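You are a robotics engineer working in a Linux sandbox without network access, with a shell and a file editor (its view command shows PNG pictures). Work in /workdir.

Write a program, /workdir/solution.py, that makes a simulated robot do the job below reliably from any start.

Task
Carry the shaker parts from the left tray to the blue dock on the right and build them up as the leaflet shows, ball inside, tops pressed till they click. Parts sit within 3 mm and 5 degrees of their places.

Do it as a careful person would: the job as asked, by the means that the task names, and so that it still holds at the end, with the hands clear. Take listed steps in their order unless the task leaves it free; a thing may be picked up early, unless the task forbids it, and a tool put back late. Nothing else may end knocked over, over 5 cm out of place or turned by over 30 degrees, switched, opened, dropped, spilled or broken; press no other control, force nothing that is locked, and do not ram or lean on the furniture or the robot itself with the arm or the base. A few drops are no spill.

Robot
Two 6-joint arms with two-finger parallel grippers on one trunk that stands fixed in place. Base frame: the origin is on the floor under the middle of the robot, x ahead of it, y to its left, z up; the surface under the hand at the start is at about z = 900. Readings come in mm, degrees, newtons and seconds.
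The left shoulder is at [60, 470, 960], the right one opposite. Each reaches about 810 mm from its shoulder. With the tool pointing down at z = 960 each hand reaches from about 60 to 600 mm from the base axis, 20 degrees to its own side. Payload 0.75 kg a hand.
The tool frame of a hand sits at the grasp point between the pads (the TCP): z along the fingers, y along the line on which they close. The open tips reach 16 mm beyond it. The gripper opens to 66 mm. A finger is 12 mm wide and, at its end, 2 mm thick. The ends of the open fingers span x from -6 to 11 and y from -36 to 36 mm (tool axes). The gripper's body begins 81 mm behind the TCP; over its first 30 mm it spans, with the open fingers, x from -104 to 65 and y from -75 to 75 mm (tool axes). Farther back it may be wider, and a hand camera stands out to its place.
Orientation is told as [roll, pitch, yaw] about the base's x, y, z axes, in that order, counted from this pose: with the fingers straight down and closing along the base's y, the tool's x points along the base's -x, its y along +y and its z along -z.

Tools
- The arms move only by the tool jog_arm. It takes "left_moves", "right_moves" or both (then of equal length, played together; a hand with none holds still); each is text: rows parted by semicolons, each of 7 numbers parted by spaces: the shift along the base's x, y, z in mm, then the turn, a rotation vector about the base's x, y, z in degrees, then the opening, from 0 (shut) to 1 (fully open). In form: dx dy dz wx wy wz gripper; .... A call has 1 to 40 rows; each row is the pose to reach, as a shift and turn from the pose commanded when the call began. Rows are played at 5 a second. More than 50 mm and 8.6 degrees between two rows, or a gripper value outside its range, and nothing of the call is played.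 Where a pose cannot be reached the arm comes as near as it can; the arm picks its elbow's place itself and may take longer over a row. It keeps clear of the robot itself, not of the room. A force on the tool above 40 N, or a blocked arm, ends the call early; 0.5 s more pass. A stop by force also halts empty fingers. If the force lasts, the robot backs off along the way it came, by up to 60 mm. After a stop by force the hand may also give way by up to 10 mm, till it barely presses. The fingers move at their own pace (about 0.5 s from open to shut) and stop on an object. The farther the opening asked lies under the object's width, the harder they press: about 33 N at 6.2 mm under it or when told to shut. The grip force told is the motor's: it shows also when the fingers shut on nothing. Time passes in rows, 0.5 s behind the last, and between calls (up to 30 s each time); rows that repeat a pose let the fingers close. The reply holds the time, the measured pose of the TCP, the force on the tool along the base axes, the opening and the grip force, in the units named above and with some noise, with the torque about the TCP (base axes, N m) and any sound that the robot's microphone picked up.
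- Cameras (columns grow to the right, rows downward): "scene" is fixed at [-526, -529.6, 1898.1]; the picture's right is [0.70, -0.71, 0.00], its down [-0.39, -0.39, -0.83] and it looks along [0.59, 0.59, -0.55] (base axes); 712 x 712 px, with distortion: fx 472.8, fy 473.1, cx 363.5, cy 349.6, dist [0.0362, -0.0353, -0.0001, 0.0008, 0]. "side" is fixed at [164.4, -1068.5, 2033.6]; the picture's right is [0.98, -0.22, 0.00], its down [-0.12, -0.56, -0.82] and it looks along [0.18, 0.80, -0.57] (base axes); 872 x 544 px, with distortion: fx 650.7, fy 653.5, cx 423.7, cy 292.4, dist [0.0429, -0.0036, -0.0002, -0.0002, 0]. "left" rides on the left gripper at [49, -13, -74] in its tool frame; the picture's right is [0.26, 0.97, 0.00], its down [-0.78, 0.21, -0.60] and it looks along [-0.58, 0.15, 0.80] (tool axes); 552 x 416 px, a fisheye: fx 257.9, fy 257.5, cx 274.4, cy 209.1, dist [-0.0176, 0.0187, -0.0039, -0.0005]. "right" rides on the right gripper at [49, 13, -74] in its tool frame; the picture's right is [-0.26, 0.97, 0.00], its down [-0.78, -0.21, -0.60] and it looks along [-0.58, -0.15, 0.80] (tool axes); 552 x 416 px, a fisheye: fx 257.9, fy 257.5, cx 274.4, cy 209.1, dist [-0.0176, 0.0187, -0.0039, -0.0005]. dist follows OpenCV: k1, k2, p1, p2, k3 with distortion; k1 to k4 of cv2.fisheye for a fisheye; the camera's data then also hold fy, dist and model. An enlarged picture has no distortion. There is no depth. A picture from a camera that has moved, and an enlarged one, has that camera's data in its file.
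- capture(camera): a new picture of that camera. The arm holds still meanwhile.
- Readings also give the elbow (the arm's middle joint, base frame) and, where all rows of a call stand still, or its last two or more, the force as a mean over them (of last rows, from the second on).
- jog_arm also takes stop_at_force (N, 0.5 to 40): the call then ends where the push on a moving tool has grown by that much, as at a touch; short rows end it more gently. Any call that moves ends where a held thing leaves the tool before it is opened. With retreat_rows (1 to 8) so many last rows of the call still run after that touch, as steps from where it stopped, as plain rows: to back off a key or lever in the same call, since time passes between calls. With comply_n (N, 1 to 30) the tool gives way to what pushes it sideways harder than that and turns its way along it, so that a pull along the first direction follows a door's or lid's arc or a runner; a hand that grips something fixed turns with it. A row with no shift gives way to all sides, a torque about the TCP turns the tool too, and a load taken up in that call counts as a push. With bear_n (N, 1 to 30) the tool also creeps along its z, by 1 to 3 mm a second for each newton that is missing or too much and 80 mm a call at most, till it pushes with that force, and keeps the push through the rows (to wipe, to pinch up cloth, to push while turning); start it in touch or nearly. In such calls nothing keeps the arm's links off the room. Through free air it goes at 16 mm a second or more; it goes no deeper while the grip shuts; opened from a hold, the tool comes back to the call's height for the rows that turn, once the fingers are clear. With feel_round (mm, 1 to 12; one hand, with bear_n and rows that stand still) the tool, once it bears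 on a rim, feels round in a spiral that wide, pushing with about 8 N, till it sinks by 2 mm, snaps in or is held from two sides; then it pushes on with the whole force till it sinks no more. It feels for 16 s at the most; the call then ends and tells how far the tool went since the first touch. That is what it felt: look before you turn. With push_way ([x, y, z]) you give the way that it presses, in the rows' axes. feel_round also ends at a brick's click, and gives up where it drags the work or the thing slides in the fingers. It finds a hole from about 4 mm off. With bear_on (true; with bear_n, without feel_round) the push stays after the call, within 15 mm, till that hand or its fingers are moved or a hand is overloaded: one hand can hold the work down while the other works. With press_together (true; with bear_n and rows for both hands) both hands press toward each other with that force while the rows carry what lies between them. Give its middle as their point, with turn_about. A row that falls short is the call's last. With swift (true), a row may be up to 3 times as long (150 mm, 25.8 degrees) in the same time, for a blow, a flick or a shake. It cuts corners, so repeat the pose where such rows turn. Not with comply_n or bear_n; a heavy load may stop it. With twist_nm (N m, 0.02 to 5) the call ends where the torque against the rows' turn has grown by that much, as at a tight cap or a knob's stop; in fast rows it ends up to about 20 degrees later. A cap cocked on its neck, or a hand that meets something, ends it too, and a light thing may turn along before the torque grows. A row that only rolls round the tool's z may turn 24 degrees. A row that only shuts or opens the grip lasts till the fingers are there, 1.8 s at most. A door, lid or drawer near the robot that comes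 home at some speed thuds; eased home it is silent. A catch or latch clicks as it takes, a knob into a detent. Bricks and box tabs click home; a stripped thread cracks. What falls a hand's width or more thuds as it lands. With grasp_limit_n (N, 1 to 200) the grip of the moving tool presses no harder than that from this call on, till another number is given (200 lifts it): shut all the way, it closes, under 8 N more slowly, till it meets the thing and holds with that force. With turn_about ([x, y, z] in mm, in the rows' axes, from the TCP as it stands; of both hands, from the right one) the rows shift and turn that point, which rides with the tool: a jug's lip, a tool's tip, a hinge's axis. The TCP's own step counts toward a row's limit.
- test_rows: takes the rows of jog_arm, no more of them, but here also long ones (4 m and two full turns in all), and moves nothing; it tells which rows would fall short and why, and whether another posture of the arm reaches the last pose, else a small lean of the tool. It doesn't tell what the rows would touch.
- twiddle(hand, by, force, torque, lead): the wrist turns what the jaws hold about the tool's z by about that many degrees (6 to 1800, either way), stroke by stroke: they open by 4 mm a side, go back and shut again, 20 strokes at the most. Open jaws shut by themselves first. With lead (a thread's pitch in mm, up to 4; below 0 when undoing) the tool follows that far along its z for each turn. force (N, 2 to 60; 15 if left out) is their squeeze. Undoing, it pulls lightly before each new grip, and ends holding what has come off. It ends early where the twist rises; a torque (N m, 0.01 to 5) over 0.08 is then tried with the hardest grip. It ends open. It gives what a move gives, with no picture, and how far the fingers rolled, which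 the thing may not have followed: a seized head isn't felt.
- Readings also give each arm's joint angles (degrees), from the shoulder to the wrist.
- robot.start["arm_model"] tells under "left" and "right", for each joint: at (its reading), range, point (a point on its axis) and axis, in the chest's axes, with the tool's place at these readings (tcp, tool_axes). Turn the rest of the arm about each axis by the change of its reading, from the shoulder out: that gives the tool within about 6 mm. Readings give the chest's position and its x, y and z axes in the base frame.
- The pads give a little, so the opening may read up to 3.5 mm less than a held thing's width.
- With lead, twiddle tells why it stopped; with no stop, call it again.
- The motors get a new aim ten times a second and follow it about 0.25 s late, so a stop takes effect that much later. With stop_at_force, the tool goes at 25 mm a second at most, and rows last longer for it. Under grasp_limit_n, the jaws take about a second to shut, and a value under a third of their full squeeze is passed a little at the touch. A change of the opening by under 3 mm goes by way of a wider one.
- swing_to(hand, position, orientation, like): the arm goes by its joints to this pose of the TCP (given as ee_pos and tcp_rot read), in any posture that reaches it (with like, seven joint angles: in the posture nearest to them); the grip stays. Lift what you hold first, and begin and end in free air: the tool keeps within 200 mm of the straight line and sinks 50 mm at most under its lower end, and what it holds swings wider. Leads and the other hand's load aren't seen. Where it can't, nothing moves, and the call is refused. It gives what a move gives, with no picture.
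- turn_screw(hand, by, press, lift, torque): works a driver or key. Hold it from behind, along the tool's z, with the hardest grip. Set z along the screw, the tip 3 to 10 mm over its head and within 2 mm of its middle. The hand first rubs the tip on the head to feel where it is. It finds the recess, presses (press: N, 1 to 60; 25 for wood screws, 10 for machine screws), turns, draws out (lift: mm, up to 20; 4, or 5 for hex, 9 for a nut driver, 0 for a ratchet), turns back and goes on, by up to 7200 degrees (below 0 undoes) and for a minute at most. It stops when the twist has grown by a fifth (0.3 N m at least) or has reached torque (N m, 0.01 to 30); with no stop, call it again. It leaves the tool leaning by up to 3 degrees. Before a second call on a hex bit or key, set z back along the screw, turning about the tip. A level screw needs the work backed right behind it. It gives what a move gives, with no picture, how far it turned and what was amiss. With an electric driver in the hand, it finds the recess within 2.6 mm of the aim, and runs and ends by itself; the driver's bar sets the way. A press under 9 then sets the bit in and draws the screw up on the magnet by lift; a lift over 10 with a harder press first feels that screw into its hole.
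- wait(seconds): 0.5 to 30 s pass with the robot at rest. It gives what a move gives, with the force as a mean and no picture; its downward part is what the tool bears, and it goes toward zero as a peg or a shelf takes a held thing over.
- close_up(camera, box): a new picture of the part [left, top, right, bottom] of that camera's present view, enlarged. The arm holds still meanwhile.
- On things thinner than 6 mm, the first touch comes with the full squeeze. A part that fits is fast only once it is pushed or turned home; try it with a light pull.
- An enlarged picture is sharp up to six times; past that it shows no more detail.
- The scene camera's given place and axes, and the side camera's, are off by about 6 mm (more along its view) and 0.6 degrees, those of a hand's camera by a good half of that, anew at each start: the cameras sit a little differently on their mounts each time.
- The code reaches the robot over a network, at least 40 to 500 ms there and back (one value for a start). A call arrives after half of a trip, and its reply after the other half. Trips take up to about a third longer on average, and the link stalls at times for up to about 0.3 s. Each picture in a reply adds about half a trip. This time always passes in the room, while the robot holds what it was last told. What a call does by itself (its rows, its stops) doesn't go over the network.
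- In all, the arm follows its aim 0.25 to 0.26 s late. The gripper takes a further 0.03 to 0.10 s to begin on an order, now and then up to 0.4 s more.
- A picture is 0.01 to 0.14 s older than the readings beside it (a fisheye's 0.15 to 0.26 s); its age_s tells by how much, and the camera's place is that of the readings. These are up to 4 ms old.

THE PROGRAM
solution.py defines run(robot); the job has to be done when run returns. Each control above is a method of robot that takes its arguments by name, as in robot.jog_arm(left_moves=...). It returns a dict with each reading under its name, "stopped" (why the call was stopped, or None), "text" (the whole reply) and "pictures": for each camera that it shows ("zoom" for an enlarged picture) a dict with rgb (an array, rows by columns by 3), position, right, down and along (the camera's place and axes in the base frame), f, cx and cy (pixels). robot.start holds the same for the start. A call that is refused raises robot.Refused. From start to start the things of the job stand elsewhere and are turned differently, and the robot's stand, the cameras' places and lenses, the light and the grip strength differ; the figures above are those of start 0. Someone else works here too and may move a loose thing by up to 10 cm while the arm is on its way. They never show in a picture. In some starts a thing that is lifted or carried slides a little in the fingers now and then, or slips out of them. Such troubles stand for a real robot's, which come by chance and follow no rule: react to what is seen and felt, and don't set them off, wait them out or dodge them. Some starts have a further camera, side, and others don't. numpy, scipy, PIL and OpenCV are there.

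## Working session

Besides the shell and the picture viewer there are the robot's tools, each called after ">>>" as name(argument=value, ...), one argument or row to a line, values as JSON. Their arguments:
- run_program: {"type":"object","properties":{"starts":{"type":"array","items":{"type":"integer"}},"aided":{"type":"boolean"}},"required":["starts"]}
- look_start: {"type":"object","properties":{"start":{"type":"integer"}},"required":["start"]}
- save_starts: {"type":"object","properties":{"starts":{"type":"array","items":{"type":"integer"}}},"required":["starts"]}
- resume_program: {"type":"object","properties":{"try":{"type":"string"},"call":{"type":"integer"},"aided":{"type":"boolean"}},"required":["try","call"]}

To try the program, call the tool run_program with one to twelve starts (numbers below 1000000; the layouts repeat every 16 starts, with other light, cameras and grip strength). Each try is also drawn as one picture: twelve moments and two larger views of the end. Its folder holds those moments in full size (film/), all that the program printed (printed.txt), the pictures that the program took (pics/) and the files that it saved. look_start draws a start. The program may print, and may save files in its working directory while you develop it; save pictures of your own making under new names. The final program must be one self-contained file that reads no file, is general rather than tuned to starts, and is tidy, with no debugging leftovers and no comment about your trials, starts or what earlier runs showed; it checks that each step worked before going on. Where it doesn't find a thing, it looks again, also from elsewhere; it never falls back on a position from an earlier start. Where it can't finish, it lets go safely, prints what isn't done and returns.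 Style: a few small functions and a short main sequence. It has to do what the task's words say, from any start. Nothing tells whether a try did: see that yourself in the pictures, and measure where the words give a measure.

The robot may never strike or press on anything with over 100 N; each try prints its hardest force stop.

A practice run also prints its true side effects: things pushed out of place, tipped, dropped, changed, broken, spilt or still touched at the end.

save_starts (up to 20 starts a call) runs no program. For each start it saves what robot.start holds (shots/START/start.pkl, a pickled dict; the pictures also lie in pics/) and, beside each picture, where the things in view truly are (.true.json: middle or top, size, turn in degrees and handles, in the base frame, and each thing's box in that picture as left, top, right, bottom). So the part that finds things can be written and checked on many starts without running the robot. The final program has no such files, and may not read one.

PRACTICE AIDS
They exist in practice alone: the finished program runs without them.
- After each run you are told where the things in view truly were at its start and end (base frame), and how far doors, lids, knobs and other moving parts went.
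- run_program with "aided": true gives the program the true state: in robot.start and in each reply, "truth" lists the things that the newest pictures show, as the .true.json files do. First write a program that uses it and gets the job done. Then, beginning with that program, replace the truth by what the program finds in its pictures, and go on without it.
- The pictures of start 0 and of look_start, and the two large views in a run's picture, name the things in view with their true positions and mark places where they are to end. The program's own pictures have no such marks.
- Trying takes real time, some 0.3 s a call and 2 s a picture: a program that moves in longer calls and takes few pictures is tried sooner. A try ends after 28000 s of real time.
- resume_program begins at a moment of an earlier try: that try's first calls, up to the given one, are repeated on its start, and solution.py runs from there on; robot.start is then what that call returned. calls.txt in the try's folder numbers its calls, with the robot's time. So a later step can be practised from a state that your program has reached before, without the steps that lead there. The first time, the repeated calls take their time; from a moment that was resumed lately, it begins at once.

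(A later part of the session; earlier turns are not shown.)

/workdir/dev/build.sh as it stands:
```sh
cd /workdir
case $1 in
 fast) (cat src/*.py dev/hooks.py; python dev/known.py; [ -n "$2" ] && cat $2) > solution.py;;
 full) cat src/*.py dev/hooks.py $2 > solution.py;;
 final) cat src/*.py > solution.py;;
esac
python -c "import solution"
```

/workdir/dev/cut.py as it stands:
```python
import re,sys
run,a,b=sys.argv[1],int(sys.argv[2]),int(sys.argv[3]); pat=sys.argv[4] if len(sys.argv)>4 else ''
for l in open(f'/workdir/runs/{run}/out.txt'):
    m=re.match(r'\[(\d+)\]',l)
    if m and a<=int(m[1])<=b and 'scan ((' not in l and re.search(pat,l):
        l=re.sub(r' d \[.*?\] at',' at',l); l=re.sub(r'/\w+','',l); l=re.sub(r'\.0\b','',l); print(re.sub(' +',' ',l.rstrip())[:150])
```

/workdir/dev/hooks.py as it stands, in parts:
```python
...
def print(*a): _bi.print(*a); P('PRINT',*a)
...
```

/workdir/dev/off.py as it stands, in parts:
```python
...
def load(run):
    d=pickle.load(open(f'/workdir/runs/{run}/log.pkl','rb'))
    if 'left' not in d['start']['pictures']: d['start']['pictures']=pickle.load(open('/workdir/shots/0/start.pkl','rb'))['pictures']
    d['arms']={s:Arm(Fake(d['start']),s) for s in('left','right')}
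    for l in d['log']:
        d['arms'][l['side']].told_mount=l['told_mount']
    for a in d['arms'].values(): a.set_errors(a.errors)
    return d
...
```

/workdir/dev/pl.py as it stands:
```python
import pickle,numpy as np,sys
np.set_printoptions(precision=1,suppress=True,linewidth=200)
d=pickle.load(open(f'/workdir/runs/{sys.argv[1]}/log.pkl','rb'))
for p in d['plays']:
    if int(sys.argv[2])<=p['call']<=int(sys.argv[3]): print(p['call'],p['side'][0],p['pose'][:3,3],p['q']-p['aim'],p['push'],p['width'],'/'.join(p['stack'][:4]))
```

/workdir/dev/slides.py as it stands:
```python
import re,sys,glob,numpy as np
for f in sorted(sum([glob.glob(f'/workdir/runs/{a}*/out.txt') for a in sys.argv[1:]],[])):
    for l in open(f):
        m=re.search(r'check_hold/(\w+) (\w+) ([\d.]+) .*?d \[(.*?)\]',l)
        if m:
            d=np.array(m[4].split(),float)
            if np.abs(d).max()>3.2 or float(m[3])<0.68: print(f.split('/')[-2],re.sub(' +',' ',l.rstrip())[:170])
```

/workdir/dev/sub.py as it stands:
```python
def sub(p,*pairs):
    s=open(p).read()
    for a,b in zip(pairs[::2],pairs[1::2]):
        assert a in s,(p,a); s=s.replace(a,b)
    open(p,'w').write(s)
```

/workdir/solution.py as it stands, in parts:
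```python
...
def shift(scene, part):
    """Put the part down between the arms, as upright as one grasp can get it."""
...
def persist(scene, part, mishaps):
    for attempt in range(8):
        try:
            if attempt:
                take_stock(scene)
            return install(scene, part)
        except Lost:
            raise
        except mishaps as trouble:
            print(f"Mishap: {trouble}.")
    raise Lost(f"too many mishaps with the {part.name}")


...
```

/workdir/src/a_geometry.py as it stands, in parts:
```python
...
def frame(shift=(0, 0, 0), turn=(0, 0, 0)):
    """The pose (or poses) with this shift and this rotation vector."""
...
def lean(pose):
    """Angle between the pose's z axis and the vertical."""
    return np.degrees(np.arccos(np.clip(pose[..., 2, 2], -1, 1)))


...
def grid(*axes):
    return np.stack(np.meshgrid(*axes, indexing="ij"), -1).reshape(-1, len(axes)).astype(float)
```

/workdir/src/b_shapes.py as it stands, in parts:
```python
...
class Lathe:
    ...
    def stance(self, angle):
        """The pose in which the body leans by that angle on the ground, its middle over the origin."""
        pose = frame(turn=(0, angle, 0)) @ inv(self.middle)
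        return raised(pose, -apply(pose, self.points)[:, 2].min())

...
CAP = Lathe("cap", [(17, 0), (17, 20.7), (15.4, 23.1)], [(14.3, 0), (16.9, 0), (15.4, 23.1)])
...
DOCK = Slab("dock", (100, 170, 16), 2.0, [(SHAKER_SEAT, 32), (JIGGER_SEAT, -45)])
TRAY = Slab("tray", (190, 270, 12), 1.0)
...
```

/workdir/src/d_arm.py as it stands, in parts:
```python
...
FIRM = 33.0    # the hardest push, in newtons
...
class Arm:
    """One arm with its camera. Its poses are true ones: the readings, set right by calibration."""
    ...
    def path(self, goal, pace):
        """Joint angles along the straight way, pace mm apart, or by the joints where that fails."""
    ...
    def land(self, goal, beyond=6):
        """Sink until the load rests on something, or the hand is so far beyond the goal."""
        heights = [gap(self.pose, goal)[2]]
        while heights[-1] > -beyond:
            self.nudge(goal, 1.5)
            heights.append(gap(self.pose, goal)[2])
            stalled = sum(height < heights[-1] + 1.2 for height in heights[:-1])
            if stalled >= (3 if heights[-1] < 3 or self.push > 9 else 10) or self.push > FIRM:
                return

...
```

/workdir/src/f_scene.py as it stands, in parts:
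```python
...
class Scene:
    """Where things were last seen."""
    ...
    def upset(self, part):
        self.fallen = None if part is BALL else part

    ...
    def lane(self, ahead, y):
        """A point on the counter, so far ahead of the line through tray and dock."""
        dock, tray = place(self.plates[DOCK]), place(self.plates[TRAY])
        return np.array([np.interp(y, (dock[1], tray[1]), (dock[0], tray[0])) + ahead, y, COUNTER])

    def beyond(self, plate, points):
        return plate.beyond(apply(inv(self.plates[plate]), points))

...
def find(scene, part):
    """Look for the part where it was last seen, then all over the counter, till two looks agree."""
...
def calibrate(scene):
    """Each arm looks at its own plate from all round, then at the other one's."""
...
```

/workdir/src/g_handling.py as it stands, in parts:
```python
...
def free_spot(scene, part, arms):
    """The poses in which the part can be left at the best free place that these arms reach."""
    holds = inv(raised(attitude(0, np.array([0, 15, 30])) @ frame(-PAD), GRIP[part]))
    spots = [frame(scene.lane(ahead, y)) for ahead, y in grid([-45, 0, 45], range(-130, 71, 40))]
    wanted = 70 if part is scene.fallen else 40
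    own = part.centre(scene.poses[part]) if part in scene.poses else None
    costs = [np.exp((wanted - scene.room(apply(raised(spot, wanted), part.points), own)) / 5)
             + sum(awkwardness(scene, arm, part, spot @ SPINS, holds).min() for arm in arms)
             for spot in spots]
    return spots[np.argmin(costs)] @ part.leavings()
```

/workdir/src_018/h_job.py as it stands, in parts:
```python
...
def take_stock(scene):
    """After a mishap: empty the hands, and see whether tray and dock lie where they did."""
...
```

```bash
cd /workdir && python dev/pl.py 020_start10 664 705 | cut -c1-170
```

```text
664 r [370.8 -16.4 970.1] [-0.2  1.7  0.3  0.4  0.3 -0.1] 2.1 66.1 follow/move/pick/shift
667 r [370.4 -16.8 967.9] [-0.2  1.6  0.9  0.4 -0.   0.4] 1.5 46.0 grip/pick/shift/fetch
668 r [369.4 -14.1 931.1] [ 0.   0.1 -0.   0.5  0.3 -0.2] 3.0 46.0 follow/move/pick/shift
669 r [369.5 -15.  925.6] [ 0.1  0.  -0.1  0.6  0.4 -0.3] 3.6 46.0 follow/move/settle/pick
670 r [371.4 -16.  923.9] [ 0.1  0.2 -0.   0.6  0.3 -0.6] 3.5 46.0 follow/move/settle/pick
673 r [372.2 -16.6 923.1] [ 0.   0.2  0.1  0.4  0.3 -0.2] 0.1 30.1 grip/pick/shift/fetch
674 r [373.  -16.5 949.3] [ 0.   2.3  0.9  0.6 -0.4 -0.1] -4.0 30.1 follow/move/pick/shift
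677 r [ 428.7   26.2 1027.4] [-0.2  0.3  0.2  0.2  0.1 -0.1] 1.2 30.1 follow/travel/set_down/shift
678 r [ 427.3   26.5 1011.7] [-0.1 -0.1  0.4 -0.   0.2  0.3] 3.2 30.1 follow/move/travel/set_down
681 r [427.3  29.4 982.1] [ 0.  -0.3  0.1 -0.2  0.  -0.2] 6.2 30.1 follow/move/settle/set_down
682 r [427.5  29.4 982.2] [ 0.1 -0.4  0.1 -0.6 -0.1  0.2] 5.4 30.1 nudge/land/set_down/shift
683 r [427.4  29.4 982.1] [ 0.  -0.5 -0.  -0.4 -0.3 -0.1] 7.2 30.1 nudge/land/set_down/shift
684 r [427.4  29.4 982. ] [ 0.  -0.6 -0.2 -0.2 -0.4 -0.4] 8.6 30.1 nudge/land/set_down/shift
685 r [427.2  28.8 982. ] [ 0.1 -0.7 -0.2 -0.3 -0.3 -0.1] 7.8 30.1 nudge/land/set_down/shift
686 r [427.1  28.9 982. ] [ 0.1 -0.7 -0.3 -0.2 -0.2 -0.2] 8.6 30.1 nudge/land/set_down/shift
687 r [427.2  28.8 981.9] [ 0.2 -0.8 -0.5 -0.2 -0.1 -0.3] 9.3 30.1 nudge/land/set_down/shift
688 r [ 426.4   29.  1003.3] [ 0.1  2.4  1.5 -0.2 -0.4  0.5] -4.0 30.1 follow/move/travel/set_down
689 r [ 420.   -93.9 1006.9] [ 0.2  2.3  0.  -0.3 -0.1  0.2] 1.0 30.1 follow/travel/set_down/let_go
690 r [ 432.3 -135.1 1013.6] [-0.1  2.1 -0.2 -0.7  0.4  0.7] -1.2 30.1 follow/travel/set_down/let_go
693 r [ 431.2 -135.1  986. ] [-0.3 -0.  -0.1 -0.6  0.6  0.3] 2.3 30.1 follow/move/settle/set_down
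694 r [ 429.4 -134.6  978. ] [-0.3 -0.2  0.1 -0.2  0.3 -0.2] 2.6 30.1 follow/move/settle/set_down
695 r [ 428.9 -134.9  975.2] [-0.3 -0.1  0.1 -0.6  0.4  0.2] 2.4 30.1 nudge/land/set_down/let_go
696 r [ 428.9 -134.5  974.2] [-0.3 -0.1 -0.  -0.9  0.6  0.6] 1.5 30.1 nudge/land/set_down/let_go
697 r [ 429.2 -134.4  973.2] [-0.3 -0.1 -0.1 -0.8  0.7  0.5] 2.3 30.1 nudge/land/set_down/let_go
698 r [ 429.4 -133.7  972.5] [-0.2 -0.2 -0.2 -0.7  0.6  0.5] 3.3 30.1 nudge/land/set_down/let_go
699 r [ 429.5 -133.7  971.4] [-0.1 -0.2 -0.2 -1.   0.5  0.7] 2.6 30.1 nudge/land/set_down/let_go
700 r [ 428.8 -133.8  970.1] [-0.1 -0.3 -0.1 -0.8  0.4  0.5] 2.9 30.1 nudge/land/set_down/let_go
701 r [ 428.9 -133.4  970. ] [ 0.  -0.4 -0.1 -0.7  0.4  0.4] 2.9 30.1 nudge/land/set_down/let_go
702 r [ 429.1 -133.5  969.9] [ 0.  -0.5 -0.2 -0.5  0.5  0.8] 4.3 30.1 nudge/land/set_down/let_go
703 r [ 429.4 -133.5  969.8] [ 0.1 -0.6 -0.2 -0.4  0.4  0.8] 7.4 30.1 nudge/land/set_down/let_go
704 r [ 429.4 -133.5  969.7] [ 0.1 -0.4 -0.   0.1  0.3  0.2] 7.5 30.1 nudge/relax/release/set_down
705 r [ 429.5 -133.6  969.7] [ 0.  -0.3  0.1  0.4  0.2 -0.1] 6.0 30.1 nudge/relax/release/set_down
```

```bash
cd /workdir && python dev/cut.py 020_start12 160 185 | cut -c1-190; python dev/cut.py 020_start12 368 395 | cut -c1-190; echo; grep -h "bring_over" runs/020_start*/out.txt | grep -v "check_hold\|STOPPED" | awk '{$1="";$2="";$3="";$4=""; print}' | sort | cut -c1-150
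```

```text
[161] #51 r check_hold tin 0.85 [0.85, 0.85] at [315.2 24.5 992.9] lean 0.6 ([309, 23, 992], 1)
[161] pick ('right', 'tin', 'tilt 15 width 54.9')
[161] placing lean 0 tilt 14
[164] #52 r bring_over shaker seat 0.84 at [ 378.9 -335.1 928.3] lean 0
[165] PRINT Mishap: the tin is not in the right hand.
[166] STOPPED stopped in row 1 (right hand): the held thing left the tool; the commanded pose is now the measured one ['play', 'follow', 'move', 'park
[166] PRINT Mishap: the right arm was stopped: stopped in row 1 (right hand): the held thing left the tool; the commanded pose is now the measured one
[179] #55 r seen_at_goal tin 0.83 [0.83, 0.83] at [ 377.8 -335.8 969. ] lean 0.2 ([370, -338, 969], 0)
[179] seen_at_goal ('tin', True)
[179] install ('tin', 313.6)
[372] #100 r pick strainer 0.71 at [315.6 26.8 926.8] lean 0.1 ([309, 25, 926], 0)
[374] PRINT Mishap: the strainer is not in the right hand.
[375] STOPPED stopped in row 1 (right hand): the held thing left the tool; the commanded pose is now the measured one ['play', 'follow', 'move', 'park
[375] PRINT Mishap: the right arm was stopped: stopped in row 1 (right hand): the held thing left the tool; the commanded pose is now the measured one

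    jigger seat 0.92 d [-0.67 -0.43 0.25 0.23 0.05] at [ 414.7 -421.4 920.7] lean 0.2
    jigger seat 0.96 d [-0.35 -0.19 -0. 0.21 -0.13] at [ 422.6 -464.4 920.5] lean 0.2
    jigger seat 0.99 d [-0.19 -0.29 0.1 0.26 0.1 ] at [ 373. -363.2 920.6] lean 0.3
    jigger seat 1.00 d [-0.12 -0.07 -0.06 0.36 -0.15] at [ 470.3 -513.1 920.4] lean 0.4
    jigger seat 1.00 d [-0.19 -0.31 -0.2 0.39 -0.02] at [ 379.6 -412.6 920.3] lean 0.4
    jigger seat 1.00 d [-0.44 -0.2 -0. 0.31 -0.07] at [ 372.3 -415. 920.5] lean 0.3
    shaker seat 0.84 d [-0.31 0.14 0.32 -0. -0.01] at [ 378.9 -335.1 928.3] lean 0.0
    shaker seat 0.84 d [-0.62 -0.05 0.14 -0.01 -0.07] at [ 372.3 -337.8 928.1] lean 0.1
    shaker seat 0.89 d [-0.45 0.15 0.27 -0.15 -0.21] at [ 469.2 -435.8 928.3] lean 0.3
    shaker seat 0.90 d [-0.18 -0.33 0.05 -0.15 -0.44] at [ 415.5 -344.2 928. ] lean 0.5
    shaker seat 0.93 d [ 0.13 -0.08 0.14 0.01 -0.73] at [ 422.5 -387.3 928.1] lean 0.7
    shaker seat 0.96 d [ 0.47 0.22 0.16 0. -0.52] at [ 372.7 -337.6 928.3] lean 0.6
    shaker seat 0.96 d [-0.05 -0.03 0.11 0.35 -0.45] at [ 372.5 -286. 928.1] lean 0.6
    strainer 0.85 d [ 0.18 -0.11 0.08 0.21 -0.24] at [ 470.3 -436. 1039.5] lean 0.3 ([471.0, -438.0, 1039.0], 0)
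    strainer 0.86 d [ 0.18 0.01 0.06 -0.27 0.06] at [ 373.4 -337.7 1039.7] lean 0.5 ([371.0, -338.0, 1039.0], 0)
    strainer 0.87 d [-0.08 -0.3 -0.01 -0.01 0.05] at [ 378.5 -335.7 1039.6] lean 0.7 ([370.0, -338.0, 1039.0], 0)
    strainer 0.90 d [-0.31 -0.25 -0.33 -0.19 0.01] at [ 415.4 -344.2 1039.3] lean 0.4 ([420.0, -338.0, 1039.0], 0)
    strainer 0.91 d [-0.14 -0.22 0.13 -0.13 0.01] at [ 373.3 -285.9 1039.5] lean 0.5 ([371.0, -288.0, 1039.0], 0)
    strainer 0.94 d [ 0.26 -0.21 -0.22 0.15 -0.29] at [ 423. -386.2 1039.7] lean 0.1 ([421.0, -387.0, 1039.0], 0)
    tin 0.57 d [ 0.26 0.45 0.1 -0.22 0.12] at [ 373.1 -285.3 969.2] lean 0.5 ([371.0, -288.0, 969.0], 0)
    tin 0.76 d [ 1.03 0.35 0.17 0.09 -0.18] at [ 372.7 -337.8 971. ] lean 0.8 ([371.0, -338.0, 969.0], 0)
    tin 0.79 d [0. 0.33 0.15 0.01 0.37] at [ 378.1 -335.5 969.2] lean 0.6 ([370.0, -338.0, 969.0], 0)
    tin 0.80 d [ 0.51 -0.06 -0.07 -0.34 0.48] at [ 469.7 -435.6 969.1] lean 0.7 ([471.0, -438.0, 969.0], 0)
    tin 0.81 d [ 0.6 0.4 -0.05 0.25 -0.76] at [ 372.6 -337.6 971. ] lean 0.1 ([371.0, -338.0, 969.0], 0)
    tin 0.83 d [ 0.65 0.31 -0.01 -0.14 -0.05] at [ 422. -386.6 970.6] lean 0.7 ([421.0, -388.0, 969.0], 0)
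    tin 0.86 d [-0.07 0.15 -0.07 0.15 0.31] at [ 414.9 -344.2 969. ] lean 0.3 ([420.0, -338.0, 969.0], 0)
    tin 0.87 d [ 0.27 0.34 -0.12 0.05 -0.08] at [ 422.2 -386.3 970.4] lean 0.6 ([421.0, -387.0, 969.0], 0)
    tin 0.88 d [ 0.11 0.46 -0.05 0.1 0.34] at [ 372.7 -286. 969.1] lean 0.4 ([371.0, -288.0, 969.0], 0)
    tin 0.91 d [ 0.31 0.25 -0.11 0.17 -0.54] at [ 377.9 -335.4 969.1] lean 0.3 ([370.0, -338.0, 969.0], 0)
    tin 0.91 d [ 0.64 0.4 0.03 0.13 -0.29] at [ 415.3 -343.9 969. ] lean 0.2 ([421.0, -338.0, 969.0], 0)
    tin 0.92 d [ 0.01 -0.37 0.02 0.16 0.21] at [ 469.9 -436.2 969.1] lean 0.9 ([471.0, -438.0, 969.0], 0)
```

```bash
cd /workdir && grep -h "HEARD" runs/020_start*/out.txt | cut -c1-170; echo; for s in 8 10 11 12 14 15; do grep -h "landed" runs/020_start$s/out.txt | sed 's/.*landed //' | tr -s ' ' | tr '\n' '|'; echo; done
```

```text
[440] HEARD snap jog_arm ['play', 'nudge', 'press', 'put_on'] [5.1, 0.3, 14.2]
[558] HEARD snap jog_arm ['play', 'nudge', 'press', 'put_on'] [6.2, 1.3, 15.1]
[449] HEARD snap jog_arm ['play', 'nudge', 'land', 'put_on'] [5.6, 2.9, 12.0]
[569] HEARD snap jog_arm ['play', 'nudge', 'press', 'put_on'] [3.6, 4.0, 13.5]
[465] HEARD snap jog_arm ['play', 'nudge', 'press', 'put_on'] [3.4, 1.3, 13.7]
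[535] HEARD snap jog_arm ['play', 'nudge', 'press', 'put_on'] [2.9, 1.6, 13.1]
[427] HEARD snap jog_arm ['play', 'nudge', 'press', 'put_on'] [4.6, 0.7, 15.1]
[545] HEARD snap jog_arm ['play', 'nudge', 'press', 'put_on'] [4.2, 1.1, 14.0]
[416] HEARD snap jog_arm ['play', 'nudge', 'press', 'put_on'] [3.9, -0.7, 13.2]
[490] HEARD snap jog_arm ['play', 'nudge', 'press', 'put_on'] [4.3, 1.1, 14.0]
[507] HEARD snap jog_arm ['play', 'nudge', 'press', 'put_on'] [3.6, -0.5, 15.0]
[633] HEARD snap jog_arm ['play', 'nudge', 'press', 'put_on'] [3.3, 2.2, 12.1]

[-0.42 -0.86 2.33] 1.1|[-0.12 -0.07 -8. ] 10.9|[ 1.08 0.12 -6.29] 8.0|[ 0.23 -0.35 1.13] 12.5|[ 0.77 -0.42 -0.91] 11.3|[ 0.06 0.19 -0.38] 2.3|[-0.34 -0.32 -0.37] 13.4|[ 1.22 0.48 -1.07] 14.0|[-0.29 -0.33 -0.06] 5.3|[-0.31 -0.22 1.17] 10.5|[ 0.26 -0.82 -6.65] 5.9|[ 0.81 -0.24 0.63] 13.0|
[0.2 0.14 0.77] 1.9|[ 1.66 -0.01 -0.33] 14.3|[ 0.72 -1.26 -0.46] 8.2|[-0.62 0.69 -0.55] 2.5|[ 0.81 -0.93 0.43] 8.5|[-0.26 0.03 1.54] 7.4|[ 0.38 -1.58 0.57] 12.2|[-0.16 0.18 2.1 ] 8.0|[-0.19 -0.1 0.19] 3.7|[-0.25 0.91 12.12] 9.3|[0.01 0.99 0.26] 7.4|[-1.09 1.49 12.82] 12.0|[0.04 0.07 1.15] 6.4|[ 0.91 -0.25 0.09] 13.8|
[-0.44 0.34 0.81] 3.5|[-0.29 -0.03 -6.28] 10.2|[-0.32 -0.12 0.17] 1.8|[-0.55 -0.14 -1.99] 2.5|[ 0.37 -0.12 0.87] 4.6|[-0.36 -0.13 -0.04] 12.7|[ 0.23 -0.82 1.21] 1.3|[ 0.09 -0.04 1.76] 7.6|[ 1.13 0.9 -0.17] 15.8|
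[ 0.05 0.03 -0.5 ] 7.2|[-0.17 -0.65 -3.48] 9.3|[-0.7 -0.29 -0.93] 3.1|[-0.21 0.18 0.66] 5.1|[0.14 0.2 0.93] 7.1|[-0.1 -0.26 1.72] 9.7|[ 0.88 -0.69 -0.14] 10.1|[0.58 0.12 0.79] 17.6|
[ 0.02 -0.03 0.02] -0.2|[0.44 0.13 0.33] 9.5|[ 0.38 -0.59 -3.94] 9.2|[-0.42 -0.56 -0.04] 2.8|[ 0.52 -1.14 0.78] 11.0|[ 0.44 -0.23 1.32] 7.6|[-0.4 -0.7 0.94] 5.0|[-0.39 0.26 2.12] 8.3|[ 0.31 -0.48 0.32] 9.4|[0.77 0.18 0.39] 13.2|
[-0.45 0.19 -0.63] 4.0|[-0.02 0.38 1.27] 9.0|[ 0.11 -0.77 -1.71] 4.9|[ 0.04 0.72 -0.03] 3.2|[0.17 0.31 0.58] 11.6|[-0.23 -0.33 0.12] 8.3|[-0.38 -0.17 1.84] 7.4|[-0.25 -0.53 -0.12] 4.9|[ 0.62 -0.16 0.24] 15.9|
```

```bash
cd /workdir && grep -h -B2 -A2 "landed.* -[68]\." runs/020_start8/out.txt runs/020_start11/out.txt | cut -c1-200; python dev/slides.py 020 | tail -20
```

```text
[168]   #51 r bring_over/put_on shaker seat 0.84 d [-0.62 -0.05  0.14 -0.01 -0.07] at [ 372.3 -337.8  928.1] lean 0.1
[171]   #52 r check_hold/bring_over tin 0.87 [0.87, 0.87] d [-0.54 -0.19 -0.32  0.    0.14] at [ 372.5 -339.  1011.5] lean 0.1 ([371.0, -339.0, 1011.0], 0)
[203] landed [-0.12 -0.07 -8.  ] 10.9
[205]   #53 r check_hold/put_on tin 0.45 [0.45, 0.44] d [-0.49 -0.39 -0.08 -0.42  0.69] at [ 372.8 -337.5  960.9] lean 0.1 ([371.0, -338.0, 969.0], 0)
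[205] PRINT Mishap: the tin does not show where it was expected.
--
[205] placing lean 0 tilt 15
[209]   #54 r check_hold/set_down tin 0.52 [0.52, 0.52] d [ 0.63  0.16  2.04 -0.4   0.07] at [ 322.9 -130.4  990.3] lean 0.5 ([320.0, -130.0, 996.0], 1)
[220] landed [ 1.08  0.12 -6.29] 8.0
[238]   #58 r notice/scan tin 0.88 [0.61, 0.88, 0.43] d [-2.74 -1.02  3.54  0.49 -0.5 ] at [ 321.8 -131.6  956.3] lean 0.7 ([319.0, -131.0, 953.0], 0)
[238] scan ((array([ 322.5 , -130.12,  900.  ]), 0, 30), ['strainer', 'jigger', 'ball', 'cap', 'tin'], 0)
--
[672] placing lean 0 tilt 0
[675]   #139 l check_hold/set_down jigger 0.95 [0.95, 0.95] d [ 0.33 -0.32  0.38 -0.   -0.06] at [316.9  31.2 976.6] lean 0.6 ([313.0, 28.0, 977.0], 0)
[689] landed [ 0.26 -0.82 -6.65] 5.9
[696]   #140 l shift/fetch jigger 0.93 d [-0.44  1.   -0.38  0.01 -0.06] at [317.8  30.  935.3] lean 0.1 ([314.0, 27.0, 935.0], 0)
[696] plan ('right', 'jigger', '2.8', 'tilt 15')
--
[195]   #60 r bring_over/put_on shaker seat 0.96 d [-0.05 -0.03  0.11  0.35 -0.45] at [ 372.5 -286.   928.1] lean 0.6
[198]   #61 r check_hold/bring_over tin 0.90 [0.9, 0.9] d [-0.04  0.04  0.11 -0.09  0.09] at [ 373.7 -285.8 1011.4] lean 0.2 ([372.0, -287.0, 1010.0], 0)
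[238] landed [-0.29 -0.03 -6.28] 10.2
[240]   #62 r check_hold/put_on tin 0.63 [0.52, 0.63] d [-3.55 -1.82  4.1  -0.72  2.6 ] at [ 372.5 -286.3  966.7] lean 1.0 ([371.0, -288.0, 969.0], 0)
[249]   #63 r seen_at_goal/install tin 0.78 [0.78, 0.76] d [-0.34 -0.48  0.25 -0.4   0.47] at [ 372.3 -286.4  969.2] lean 0.1 ([371.0, -288.0, 969.0], 0)
020_start10 [191] #60 r check_hold/bring_over tin 0.97 [0.97, 0.97] d [-0.22 0.8 5.29 0.49 0.02] at [ 469.4 -437.1 1017.3] lean 0.5 ([471.0, -439.0, 1017.0], 0)
020_start10 [225] #61 r check_hold/put_on tin 0.91 [0.91, 0.9] d [-4.27 -0.52 0.28 -0.02 2.52] at [ 470.2 -436.3 969.1] lean 0.8 ([471.0, -438.0, 969.0], 1)
020_start11 [240] #62 r check_hold/put_on tin 0.63 [0.52, 0.63] d [-3.55 -1.82 4.1 -0.72 2.6 ] at [ 372.5 -286.3 966.7] lean 1.0 ([371.0, -288.0, 969.0], 0)
020_start12 [128] #46 l check_hold/set_down tin 0.79 [0.79, 0.79] d [-0.04 -0.65 3.89 -0.42 0.08] at [315. 31.1 989.3] lean 0.3 ([310.0, 25.0, 989.0], 0)
020_start12 [265] #75 r check_hold/pick ball 0.72 d [ 3.41 0.39 -1.27 -0. 0.01] at [317.6 -13.2 941. ] lean 1.1 ([309.0, -16.0, 943.0], 1)
020_start12 [339] #95 l check_hold/pick strainer 0.85 [0.85, 0.84] d [ 0.08 0.44 3.25 -0.4 -0.44] at [391.2 255.4 961. ] lean 0.2 ([387.0, 249.0, 959.0], 1)
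020_start12 [343] #96 l check_hold/set_down strainer 0.86 [0.86, 0.85] d [ 0.14 0.56 -6.43 1. 0.76] at [316.7 31.4 960.1] lean 0.6 ([311.0, 25.0, 960.0], 0)
020_start12 [442] #121 r check_hold/bring_over strainer 0.93 [0.93, 0.92] d [-0.31 -0.59 -5.22 0.37 -0.04] at [ 378.8 -335.5 1060.2] lean 0.3 ([370.0, -338.0, 1059.0], 0)
020_start12 [624] #152 r check_hold/bring_over jigger 0.91 [0.91, 0.91] d [ 0.11 -0.55 -5.32 0.06 0.23] at [ 379.4 -414. 977. ] lean 0.6 ([370.0, -416.0, 976.0], 1)
020_start14 [204] #52 r check_hold/put_on tin 0.83 [0.83, 0.82] d [-4.04 -1.63 -0.23 -0.95 2.19] at [ 415.5 -343.9 969. ] lean 0.5 ([421.0, -338.0, 969.0], 0)
020_start14 [355] #86 l check_hold/pick strainer 0.77 [0.77, 0.81] d [-2.4 0.54 4.08 0.41 0.65] at [382.6 231.3 961.1] lean 1.0 ([383.0, 234.0, 960.0], 1)
020_start15 [199] #51 r check_hold/put_on tin 0.88 [0.88, 0.88] d [-4.5 -0.99 -0.23 -0.68 2.46] at [ 422.3 -386.7 970. ] lean 0.3 ([421.0, -387.0, 969.0], 0)
020_start8 [205] #53 r check_hold/put_on tin 0.45 [0.45, 0.44] d [-0.49 -0.39 -0.08 -0.42 0.69] at [ 372.8 -337.5 960.9] lean 0.1 ([371.0, -338.0, 969.0], 0)
020_start8 [209] #54 r check_hold/set_down tin 0.52 [0.52, 0.52] d [ 0.63 0.16 2.04 -0.4 0.07] at [ 322.9 -130.4 990.3] lean 0.5 ([320.0, -130.0, 996.0], 1)
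020_start8 [726] #146 r check_hold/bring_over jigger 0.89 [0.89, 0.88] d [ 0.23 0.6 -4.95 -0.13 -0.29] at [ 372.7 -415.3 976.4] lean 0.9 ([370.0, -415.0, 975.0], 1)
```

```bash
cd /workdir && python dev/pl.py 020_start8 171 222 | cut -c1-120; echo; python dev/pl.py 020_start11 222 246 | cut -c1-120
```

```text
172 r [ 372.  -337.3 1053. ] [-0.1  0.3 -0.2 -0.1  0.7 -0.4] 0.8 54.8 follow/move/settle/bring_over
173 r [ 371.9 -337.1 1051.4] [-0.   0.3 -0.2 -0.1  0.7 -0.3] 1.9 54.8 nudge/land/put_on/install
174 r [ 372.  -337.1 1050.5] [ 0.   0.2 -0.2 -0.1  0.7 -0.3] 3.0 54.8 nudge/land/put_on/install
175 r [ 372.  -337.5 1048.7] [ 0.   0.2 -0.2 -0.   0.6 -0.2] 2.8 54.8 nudge/land/put_on/install
176 r [ 372.  -337.7 1046.7] [-0.1  0.2 -0.1  0.1  0.5 -0.3] 1.7 54.8 nudge/land/put_on/install
177 r [ 372.1 -337.4 1045.9] [ 0.   0.2 -0.2  0.1  0.7 -0.2] 1.9 54.8 nudge/land/put_on/install
178 r [ 372.1 -337.4 1044.2] [ 0.   0.2 -0.2  0.1  0.7 -0.2] 1.1 54.8 nudge/land/put_on/install
179 r [ 372.  -337.8 1042.5] [ 0.   0.2 -0.1  0.1  0.6 -0.1] 2.2 54.8 nudge/land/put_on/install
180 r [ 372.7 -337.9 1041. ] [-0.   0.2 -0.1  0.   0.6 -0.1] 1.3 54.8 nudge/land/put_on/install
181 r [ 372.9 -337.8 1040.5] [-0.1  0.2 -0.4  0.   0.7 -0.1] 1.7 54.8 nudge/land/put_on/install
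182 r [ 372.2 -338.5 1037.1] [-0.2  0.2 -0.   0.1  0.5 -0.3] 3.8 54.8 nudge/land/put_on/install
183 r [ 372.4 -338.4 1036.9] [-0.2  0.2 -0.2  0.1  0.7 -0.3] 1.4 54.8 nudge/land/put_on/install
184 r [ 372.2 -338.3 1034.2] [-0.1  0.2 -0.  -0.2  0.5  0. ] 1.7 54.8 nudge/land/put_on/install
185 r [ 372.3 -337.6 1033.1] [-0.   0.1  0.  -0.3  0.4  0.2] 1.9 54.8 nudge/land/put_on/install
186 r [ 372.1 -337.5 1031.7] [ 0.   0.2 -0.1 -0.2  0.5  0.2] 1.9 54.8 nudge/land/put_on/install
187 r [ 372.2 -337.5 1030.6] [-0.   0.1  0.  -0.2  0.3  0.1] 2.7 54.8 nudge/land/put_on/install
188 r [ 372.5 -337.3 1029.5] [-0.   0.1 -0.1 -0.2  0.4  0.1] 2.5 54.8 nudge/land/put_on/install
189 r [ 372.1 -337.4 1027.9] [ 0.   0.  -0.  -0.2  0.3  0.1] 2.7 54.8 nudge/land/put_on/install
190 r [ 372.9 -337.1 1026.1] [ 0.   0.3 -0.2 -0.1  0.4  0.1] 2.1 54.8 nudge/land/put_on/install
191 r [ 372.2 -337.1 1024. ] [ 0.2  0.2 -0.  -0.3  0.2  0.3] 2.0 54.8 nudge/land/put_on/install
192 r [ 372.6 -337.2 1023.3] [ 0.1  0.2 -0.2 -0.2  0.3  0.1] 2.0 54.8 nudge/land/put_on/install
193 r [ 371.9 -337.5 1021.5] [ 0.2  0.1 -0.  -0.3  0.2  0.3] 1.3 54.8 nudge/land/put_on/install
194 r [ 371.9 -337.6 1019.8] [ 0.2  0.1  0.  -0.2  0.2  0.1] 2.3 54.8 nudge/land/put_on/install
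195 r [ 371.4 -337.7 1017.8] [ 0.2  0.1  0.1 -0.2  0.2  0.1] 2.0 54.8 nudge/land/put_on/install
196 r [ 372.7 -337.4 1017.7] [ 0.   0.  -0.1  0.1  0.2 -0.1] 6.5 54.8 nudge/land/put_on/install
197 r [ 373.5 -337.2 1017.8] [ 0.   0.  -0.3  0.1  0.2 -0.1] 9.6 54.8 nudge/land/put_on/install
198 r [ 373.2 -337.7 1016.1] [-0.  -0.1 -0.2  0.   0.  -0. ] 11.1 54.7 nudge/land/put_on/install
199 r [ 373.1 -337.9 1015.6] [ 0.  -0.2 -0.3 -0.1 -0.   0.2] 9.1 54.4 nudge/land/put_on/install
200 r [ 373.1 -337.7 1014.8] [-0.  -0.2 -0.4 -0.1  0.   0.4] 11.5 54.4 nudge/land/put_on/install
201 r [ 372.9 -337.6 1012.8] [-0.  -0.2 -0.3 -0.1 -0.2  0.5] 10.5 54.1 nudge/land/put_on/install
202 r [ 372.5 -337.6 1011.9] [ 0.  -0.3 -0.3 -0.1 -0.1  0.6] 10.1 53.7 nudge/land/put_on/install
203 r [ 372.2 -337.8 1009.6] [ 0.  -0.4 -0.  -0.2 -0.4  0.6] 10.9 53.3 nudge/land/put_on/install
206 r [ 372.6 -338.1 1076. ] [-0.   1.7  0.9 -0.2 -0.   0.2] -5.4 53.2 follow/move/travel/set_down
207 r [ 322.1 -130.7 1036.9] [-0.2  0.2  0.7 -0.3  0.1  0.4] -4.0 53.2 follow/travel/set_down/let_go
210 r [ 319.9 -129.7 1008.2] [-0.   0.2 -0.   0.1  0.5  0. ] 1.0 53.2 follow/move/settle/set_down
211 r [ 320.2 -129.2 1006.1] [ 0.1  0.2  0.2  0.1  0.1 -0. ] 2.4 53.2 nudge/land/set_down/let_go
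212 r [ 320.5 -129.2 1004.9] [0.2 0.2 0.1 0.1 0.1 0. ] 2.2 53.2 nudge/land/set_down/let_go
213 r [ 321.  -129.6 1003.8] [ 0.2  0.1  0.1  0.1 -0.  -0. ] 1.7 53.2 nudge/land/set_down/let_go
214 r [ 321.  -129.8 1001. ] [ 0.2  0.2  0.3  0.1 -0.2 -0.1] -0.2 53.2 nudge/land/set_down/let_go
215 r [ 320.8 -130.1  999.4] [ 0.2  0.4  0.   0.2  0.2 -0.1] 1.9 53.2 nudge/land/set_down/let_go
216 r [ 321.6 -130.9  998.7] [ 0.1  0.4 -0.2  0.1  0.5 -0.1] 1.2 53.2 nudge/land/set_down/let_go
217 r [ 322.  -130.4  997.7] [ 0.1  0.4 -0.3  0.1  0.6 -0.1] 2.1 53.2 nudge/land/set_down/let_go
218 r [ 322.  -130.6  995.9] [ 0.   0.4 -0.2  0.1  0.4 -0.2] 2.0 53.2 nudge/land/set_down/let_go
219 r [ 321.7 -130.7  994.6] [ 0.   0.3 -0.2  0.1  0.4 -0.2] 2.3 53.2 nudge/land/set_down/let_go
220 r [ 322.4 -130.3  993.9] [-0.1  0.3 -0.3  0.2  0.3 -0.3] 8.0 53.2 nudge/land/set_down/let_go
221 r [ 322.4 -130.3  993.9] [-0.1  0.3  0.   0.2 -0.1 -0.3] 7.9 53.2 nudge/relax/release/set_down
222 r [ 322.2 -130.6  993.8] [-0.1  0.4  0.2  0.2 -0.3 -0.3] 3.8 53.2 nudge/relax/release/set_down

222 r [ 374.8 -285.2 1025.1] [ 0.2  1.2 -0.1 -0.2  0.5  0.2] 2.1 54.8 nudge/land/put_on/install
223 r [ 374.8 -284.9 1024. ] [ 0.2  1.1 -0.  -0.2  0.4  0.3] 1.5 54.8 nudge/land/put_on/install
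224 r [ 374.7 -285.  1022.2] [ 0.2  1.1  0.  -0.2  0.3  0.3] 1.7 54.8 nudge/land/put_on/install
225 r [ 374.8 -285.  1022. ] [ 0.2  1.  -0.2 -0.2  0.6  0.3] 2.7 54.8 nudge/land/put_on/install
226 r [ 374.8 -285.3 1020.3] [ 0.2  1.  -0.1 -0.2  0.6  0.2] 1.7 54.8 nudge/land/put_on/install
227 r [ 374.6 -285.3 1019.3] [ 0.2  0.9 -0.1 -0.2  0.6  0.3] 1.8 54.8 nudge/land/put_on/install
228 r [ 374.9 -285.2 1018. ] [ 0.1  0.9 -0.1 -0.2  0.5  0.3] 0.8 54.8 nudge/land/put_on/install
229 r [ 375.1 -285.2 1016.8] [ 0.1  0.9 -0.1 -0.2  0.5  0.3] 2.0 54.8 nudge/land/put_on/install
230 r [ 375.  -285.  1015.8] [ 0.1  0.8 -0.1 -0.2  0.4  0.3] 2.5 54.8 nudge/land/put_on/install
231 r [ 375.4 -284.8 1015.7] [ 0.1  0.8 -0.4 -0.2  0.6  0.3] 10.6 54.8 nudge/land/put_on/install
232 r [ 375.5 -284.6 1014.9] [ 0.1  0.7 -0.4 -0.2  0.4  0.3] 10.5 54.2 nudge/land/put_on/install
233 r [ 375.4 -284.7 1014. ] [ 0.1  0.6 -0.4 -0.2  0.4  0.3] 10.5 54.5 nudge/land/put_on/install
234 r [ 375.1 -284.7 1012.2] [ 0.1  0.5 -0.3 -0.2  0.1  0.3] 11.1 54.3 nudge/land/put_on/install
235 r [ 375.1 -284.3 1011.3] [ 0.2  0.4 -0.2 -0.2 -0.1  0.3] 10.6 54.1 nudge/land/put_on/install
236 r [ 375.  -284.3 1011.3] [ 0.2  0.4 -0.5 -0.2  0.3  0.3] 8.5 54.1 nudge/land/put_on/install
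237 r [ 374.8 -284.8 1010. ] [ 0.2  0.3 -0.4 -0.2  0.1  0.1] 11.8 54.1 nudge/land/put_on/install
238 r [ 374.5 -285.  1008.4] [ 0.2  0.2 -0.3 -0.2  0.   0.1] 10.2 53.7 nudge/land/put_on/install
241 r [ 374.7 -285.5 1007.6] [ 0.1  0.3  0.  -0.3 -0.3  0.1] 5.5 53.2 nudge/relax/put_on/install
242 r [ 374.5 -285.7 1007.6] [ 0.   0.4  0.2 -0.3 -0.5  0.1] 3.5 53.2 nudge/relax/put_on/install
243 r [ 374.3 -285.8 1007.6] [ 0.   0.4  0.2 -0.3 -0.5  0.3] 1.6 65.7 grip/release/put_on/install
244 r [ 372.6 -285.8 1064.3] [ 0.2  1.8  0.9 -0.3 -0.2  0.3] -4.6 65.7 follow/move/release/put_on
245 r [ 372.7 -285.7 1064.8] [ 0.2  1.7  0.8 -0.3 -0.3  0.3] -3.9 65.7 grip/release/put_on/install
246 r [ 372.6 -285.8 1076. ] [ 0.1  0.4  0.6 -0.1 -0.1  0.1] -3.7 65.7 follow/move/travel/approach
```

```bash
cd /workdir && python - <<'E'
import sys; sys.path.insert(0,'dev')
from sub import sub
sub('src/d_arm.py','''            if stalled >= (3 if heights[-1] < 3 or self.push > 9 else 10) or self.push > FIRM:
''','''            signs_of_touch = sum([heights[-1] < 3, self.push > 9])
            if stalled >= (10, 3, 1)[signs_of_touch] or self.push > FIRM:
''')
sub('src/g_handling.py','''    spots = [frame(scene.lane(ahead, y)) for ahead, y in grid([-45, 0, 45], range(-130, 71, 40))]
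''','''    spots = np.array([scene.lane(ahead, y) for ahead, y in grid([-45, 0, 45], range(-170, 71, 40))])
    spots = frame(spots[np.minimum(scene.beyond(TRAY, spots), scene.beyond(DOCK, spots)) > part.size + 10])
''')
sub('src/h_job.py','for attempt in range(8):','for attempt in range(10):')
E
python - <<'E'
import pickle,glob,numpy as np
# readings of the push while sinking freely, per arm
for r in sorted(glob.glob('/workdir/runs/020_*')+glob.glob('/workdir/runs/019_*')+glob.glob('/workdir/runs/018_*')):
    P=pickle.load(open(r+'/log.pkl','rb'))['plays']; o={'left':[],'right':[]}
    for i,p in enumerate(P[:-5]):
        if all('land' in q['stack'] for q in P[i:i+6]) and P[i+5]['pose'][2,3]<p['pose'][2,3]-4 and P[i+5]['push']<6: o[p['side']].append(p['push'])
    print(r[-12:],{k:(len(v),np.round(np.percentile(v,[0,50,100]),1).tolist()) for k,v in o.items() if v})
E
cat > dev/flip.py <<'E'


# ======== development: turn a part over, to practise setting it right again
def _run(robot):
    scene, mishaps = Scene(Arm(robot,'left'), Arm(robot,'right')), (Trouble, robot.Refused); calibrate(scene)
    part=CAP
    def again(f):
        for k in range(4):
            try:
                if k: take_stock(scene); find(scene,part)
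                return f()
            except mishaps as t: print('Mishap',t)
    find(scene,part); again(lambda: shift(scene,part))
    for k in range(2):
        def f():
            scene.poses[part]=scene.poses[part]@part.stance(180); scene.upset(part); P('PRETEND'); shift(scene,part)
        again(f)
    P('NOW RIGHT IT')
    for k in range(3):
        if lean(scene.poses[part])>30: again(lambda: shift(scene,part))
    print('lean',lean(scene.poses[part]))
E
bash dev/build.sh fast dev/flip.py
```

```text
s/018_start0 {'left': (23, [-0.2, 1.8, 3.1]), 'right': (59, [-0.8, 2.5, 4.1])}
s/018_start1 {'left': (40, [-0.4, 1.8, 2.7]), 'right': (61, [-0.8, 1.8, 5.1])}
s/018_start2 {'left': (19, [-0.6, 1.5, 2.6]), 'right': (59, [-1.2, 2.6, 5.1])}
s/018_start3 {'left': (13, [-1.6, 1.0, 3.2]), 'right': (23, [1.9, 3.1, 4.2])}
/019_start13 {'left': (10, [0.1, 1.2, 2.8]), 'right': (55, [-0.1, 2.1, 4.2])}
s/019_start4 {}
s/019_start5 {'left': (1, [-2.5, -2.5, -2.5]), 'right': (59, [0.8, 2.6, 5.4])}
s/019_start6 {'left': (1, [1.8, 1.8, 1.8])}
s/019_start7 {'left': (6, [-0.3, 1.0, 2.0]), 'right': (46, [-0.2, 2.0, 9.5])}
s/019_start9 {'right': (57, [0.6, 2.7, 4.8])}
/020_start10 {'left': (8, [1.3, 1.8, 2.5]), 'right': (63, [0.0, 2.6, 5.2])}
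/020_start11 {'left': (7, [0.3, 1.0, 1.7]), 'right': (53, [-0.2, 2.5, 8.3])}
/020_start12 {'left': (8, [1.0, 1.7, 2.5]), 'right': (29, [1.9, 3.1, 4.6])}
/020_start14 {'left': (7, [-1.1, 1.1, 2.2]), 'right': (54, [-0.1, 2.6, 6.0])}
/020_start15 {'left': (2, [1.5, 1.9, 2.3]), 'right': (56, [1.0, 2.6, 4.4])}
s/020_start8 {'left': (13, [1.3, 2.8, 8.8]), 'right': (78, [-0.8, 2.0, 4.3])}
```

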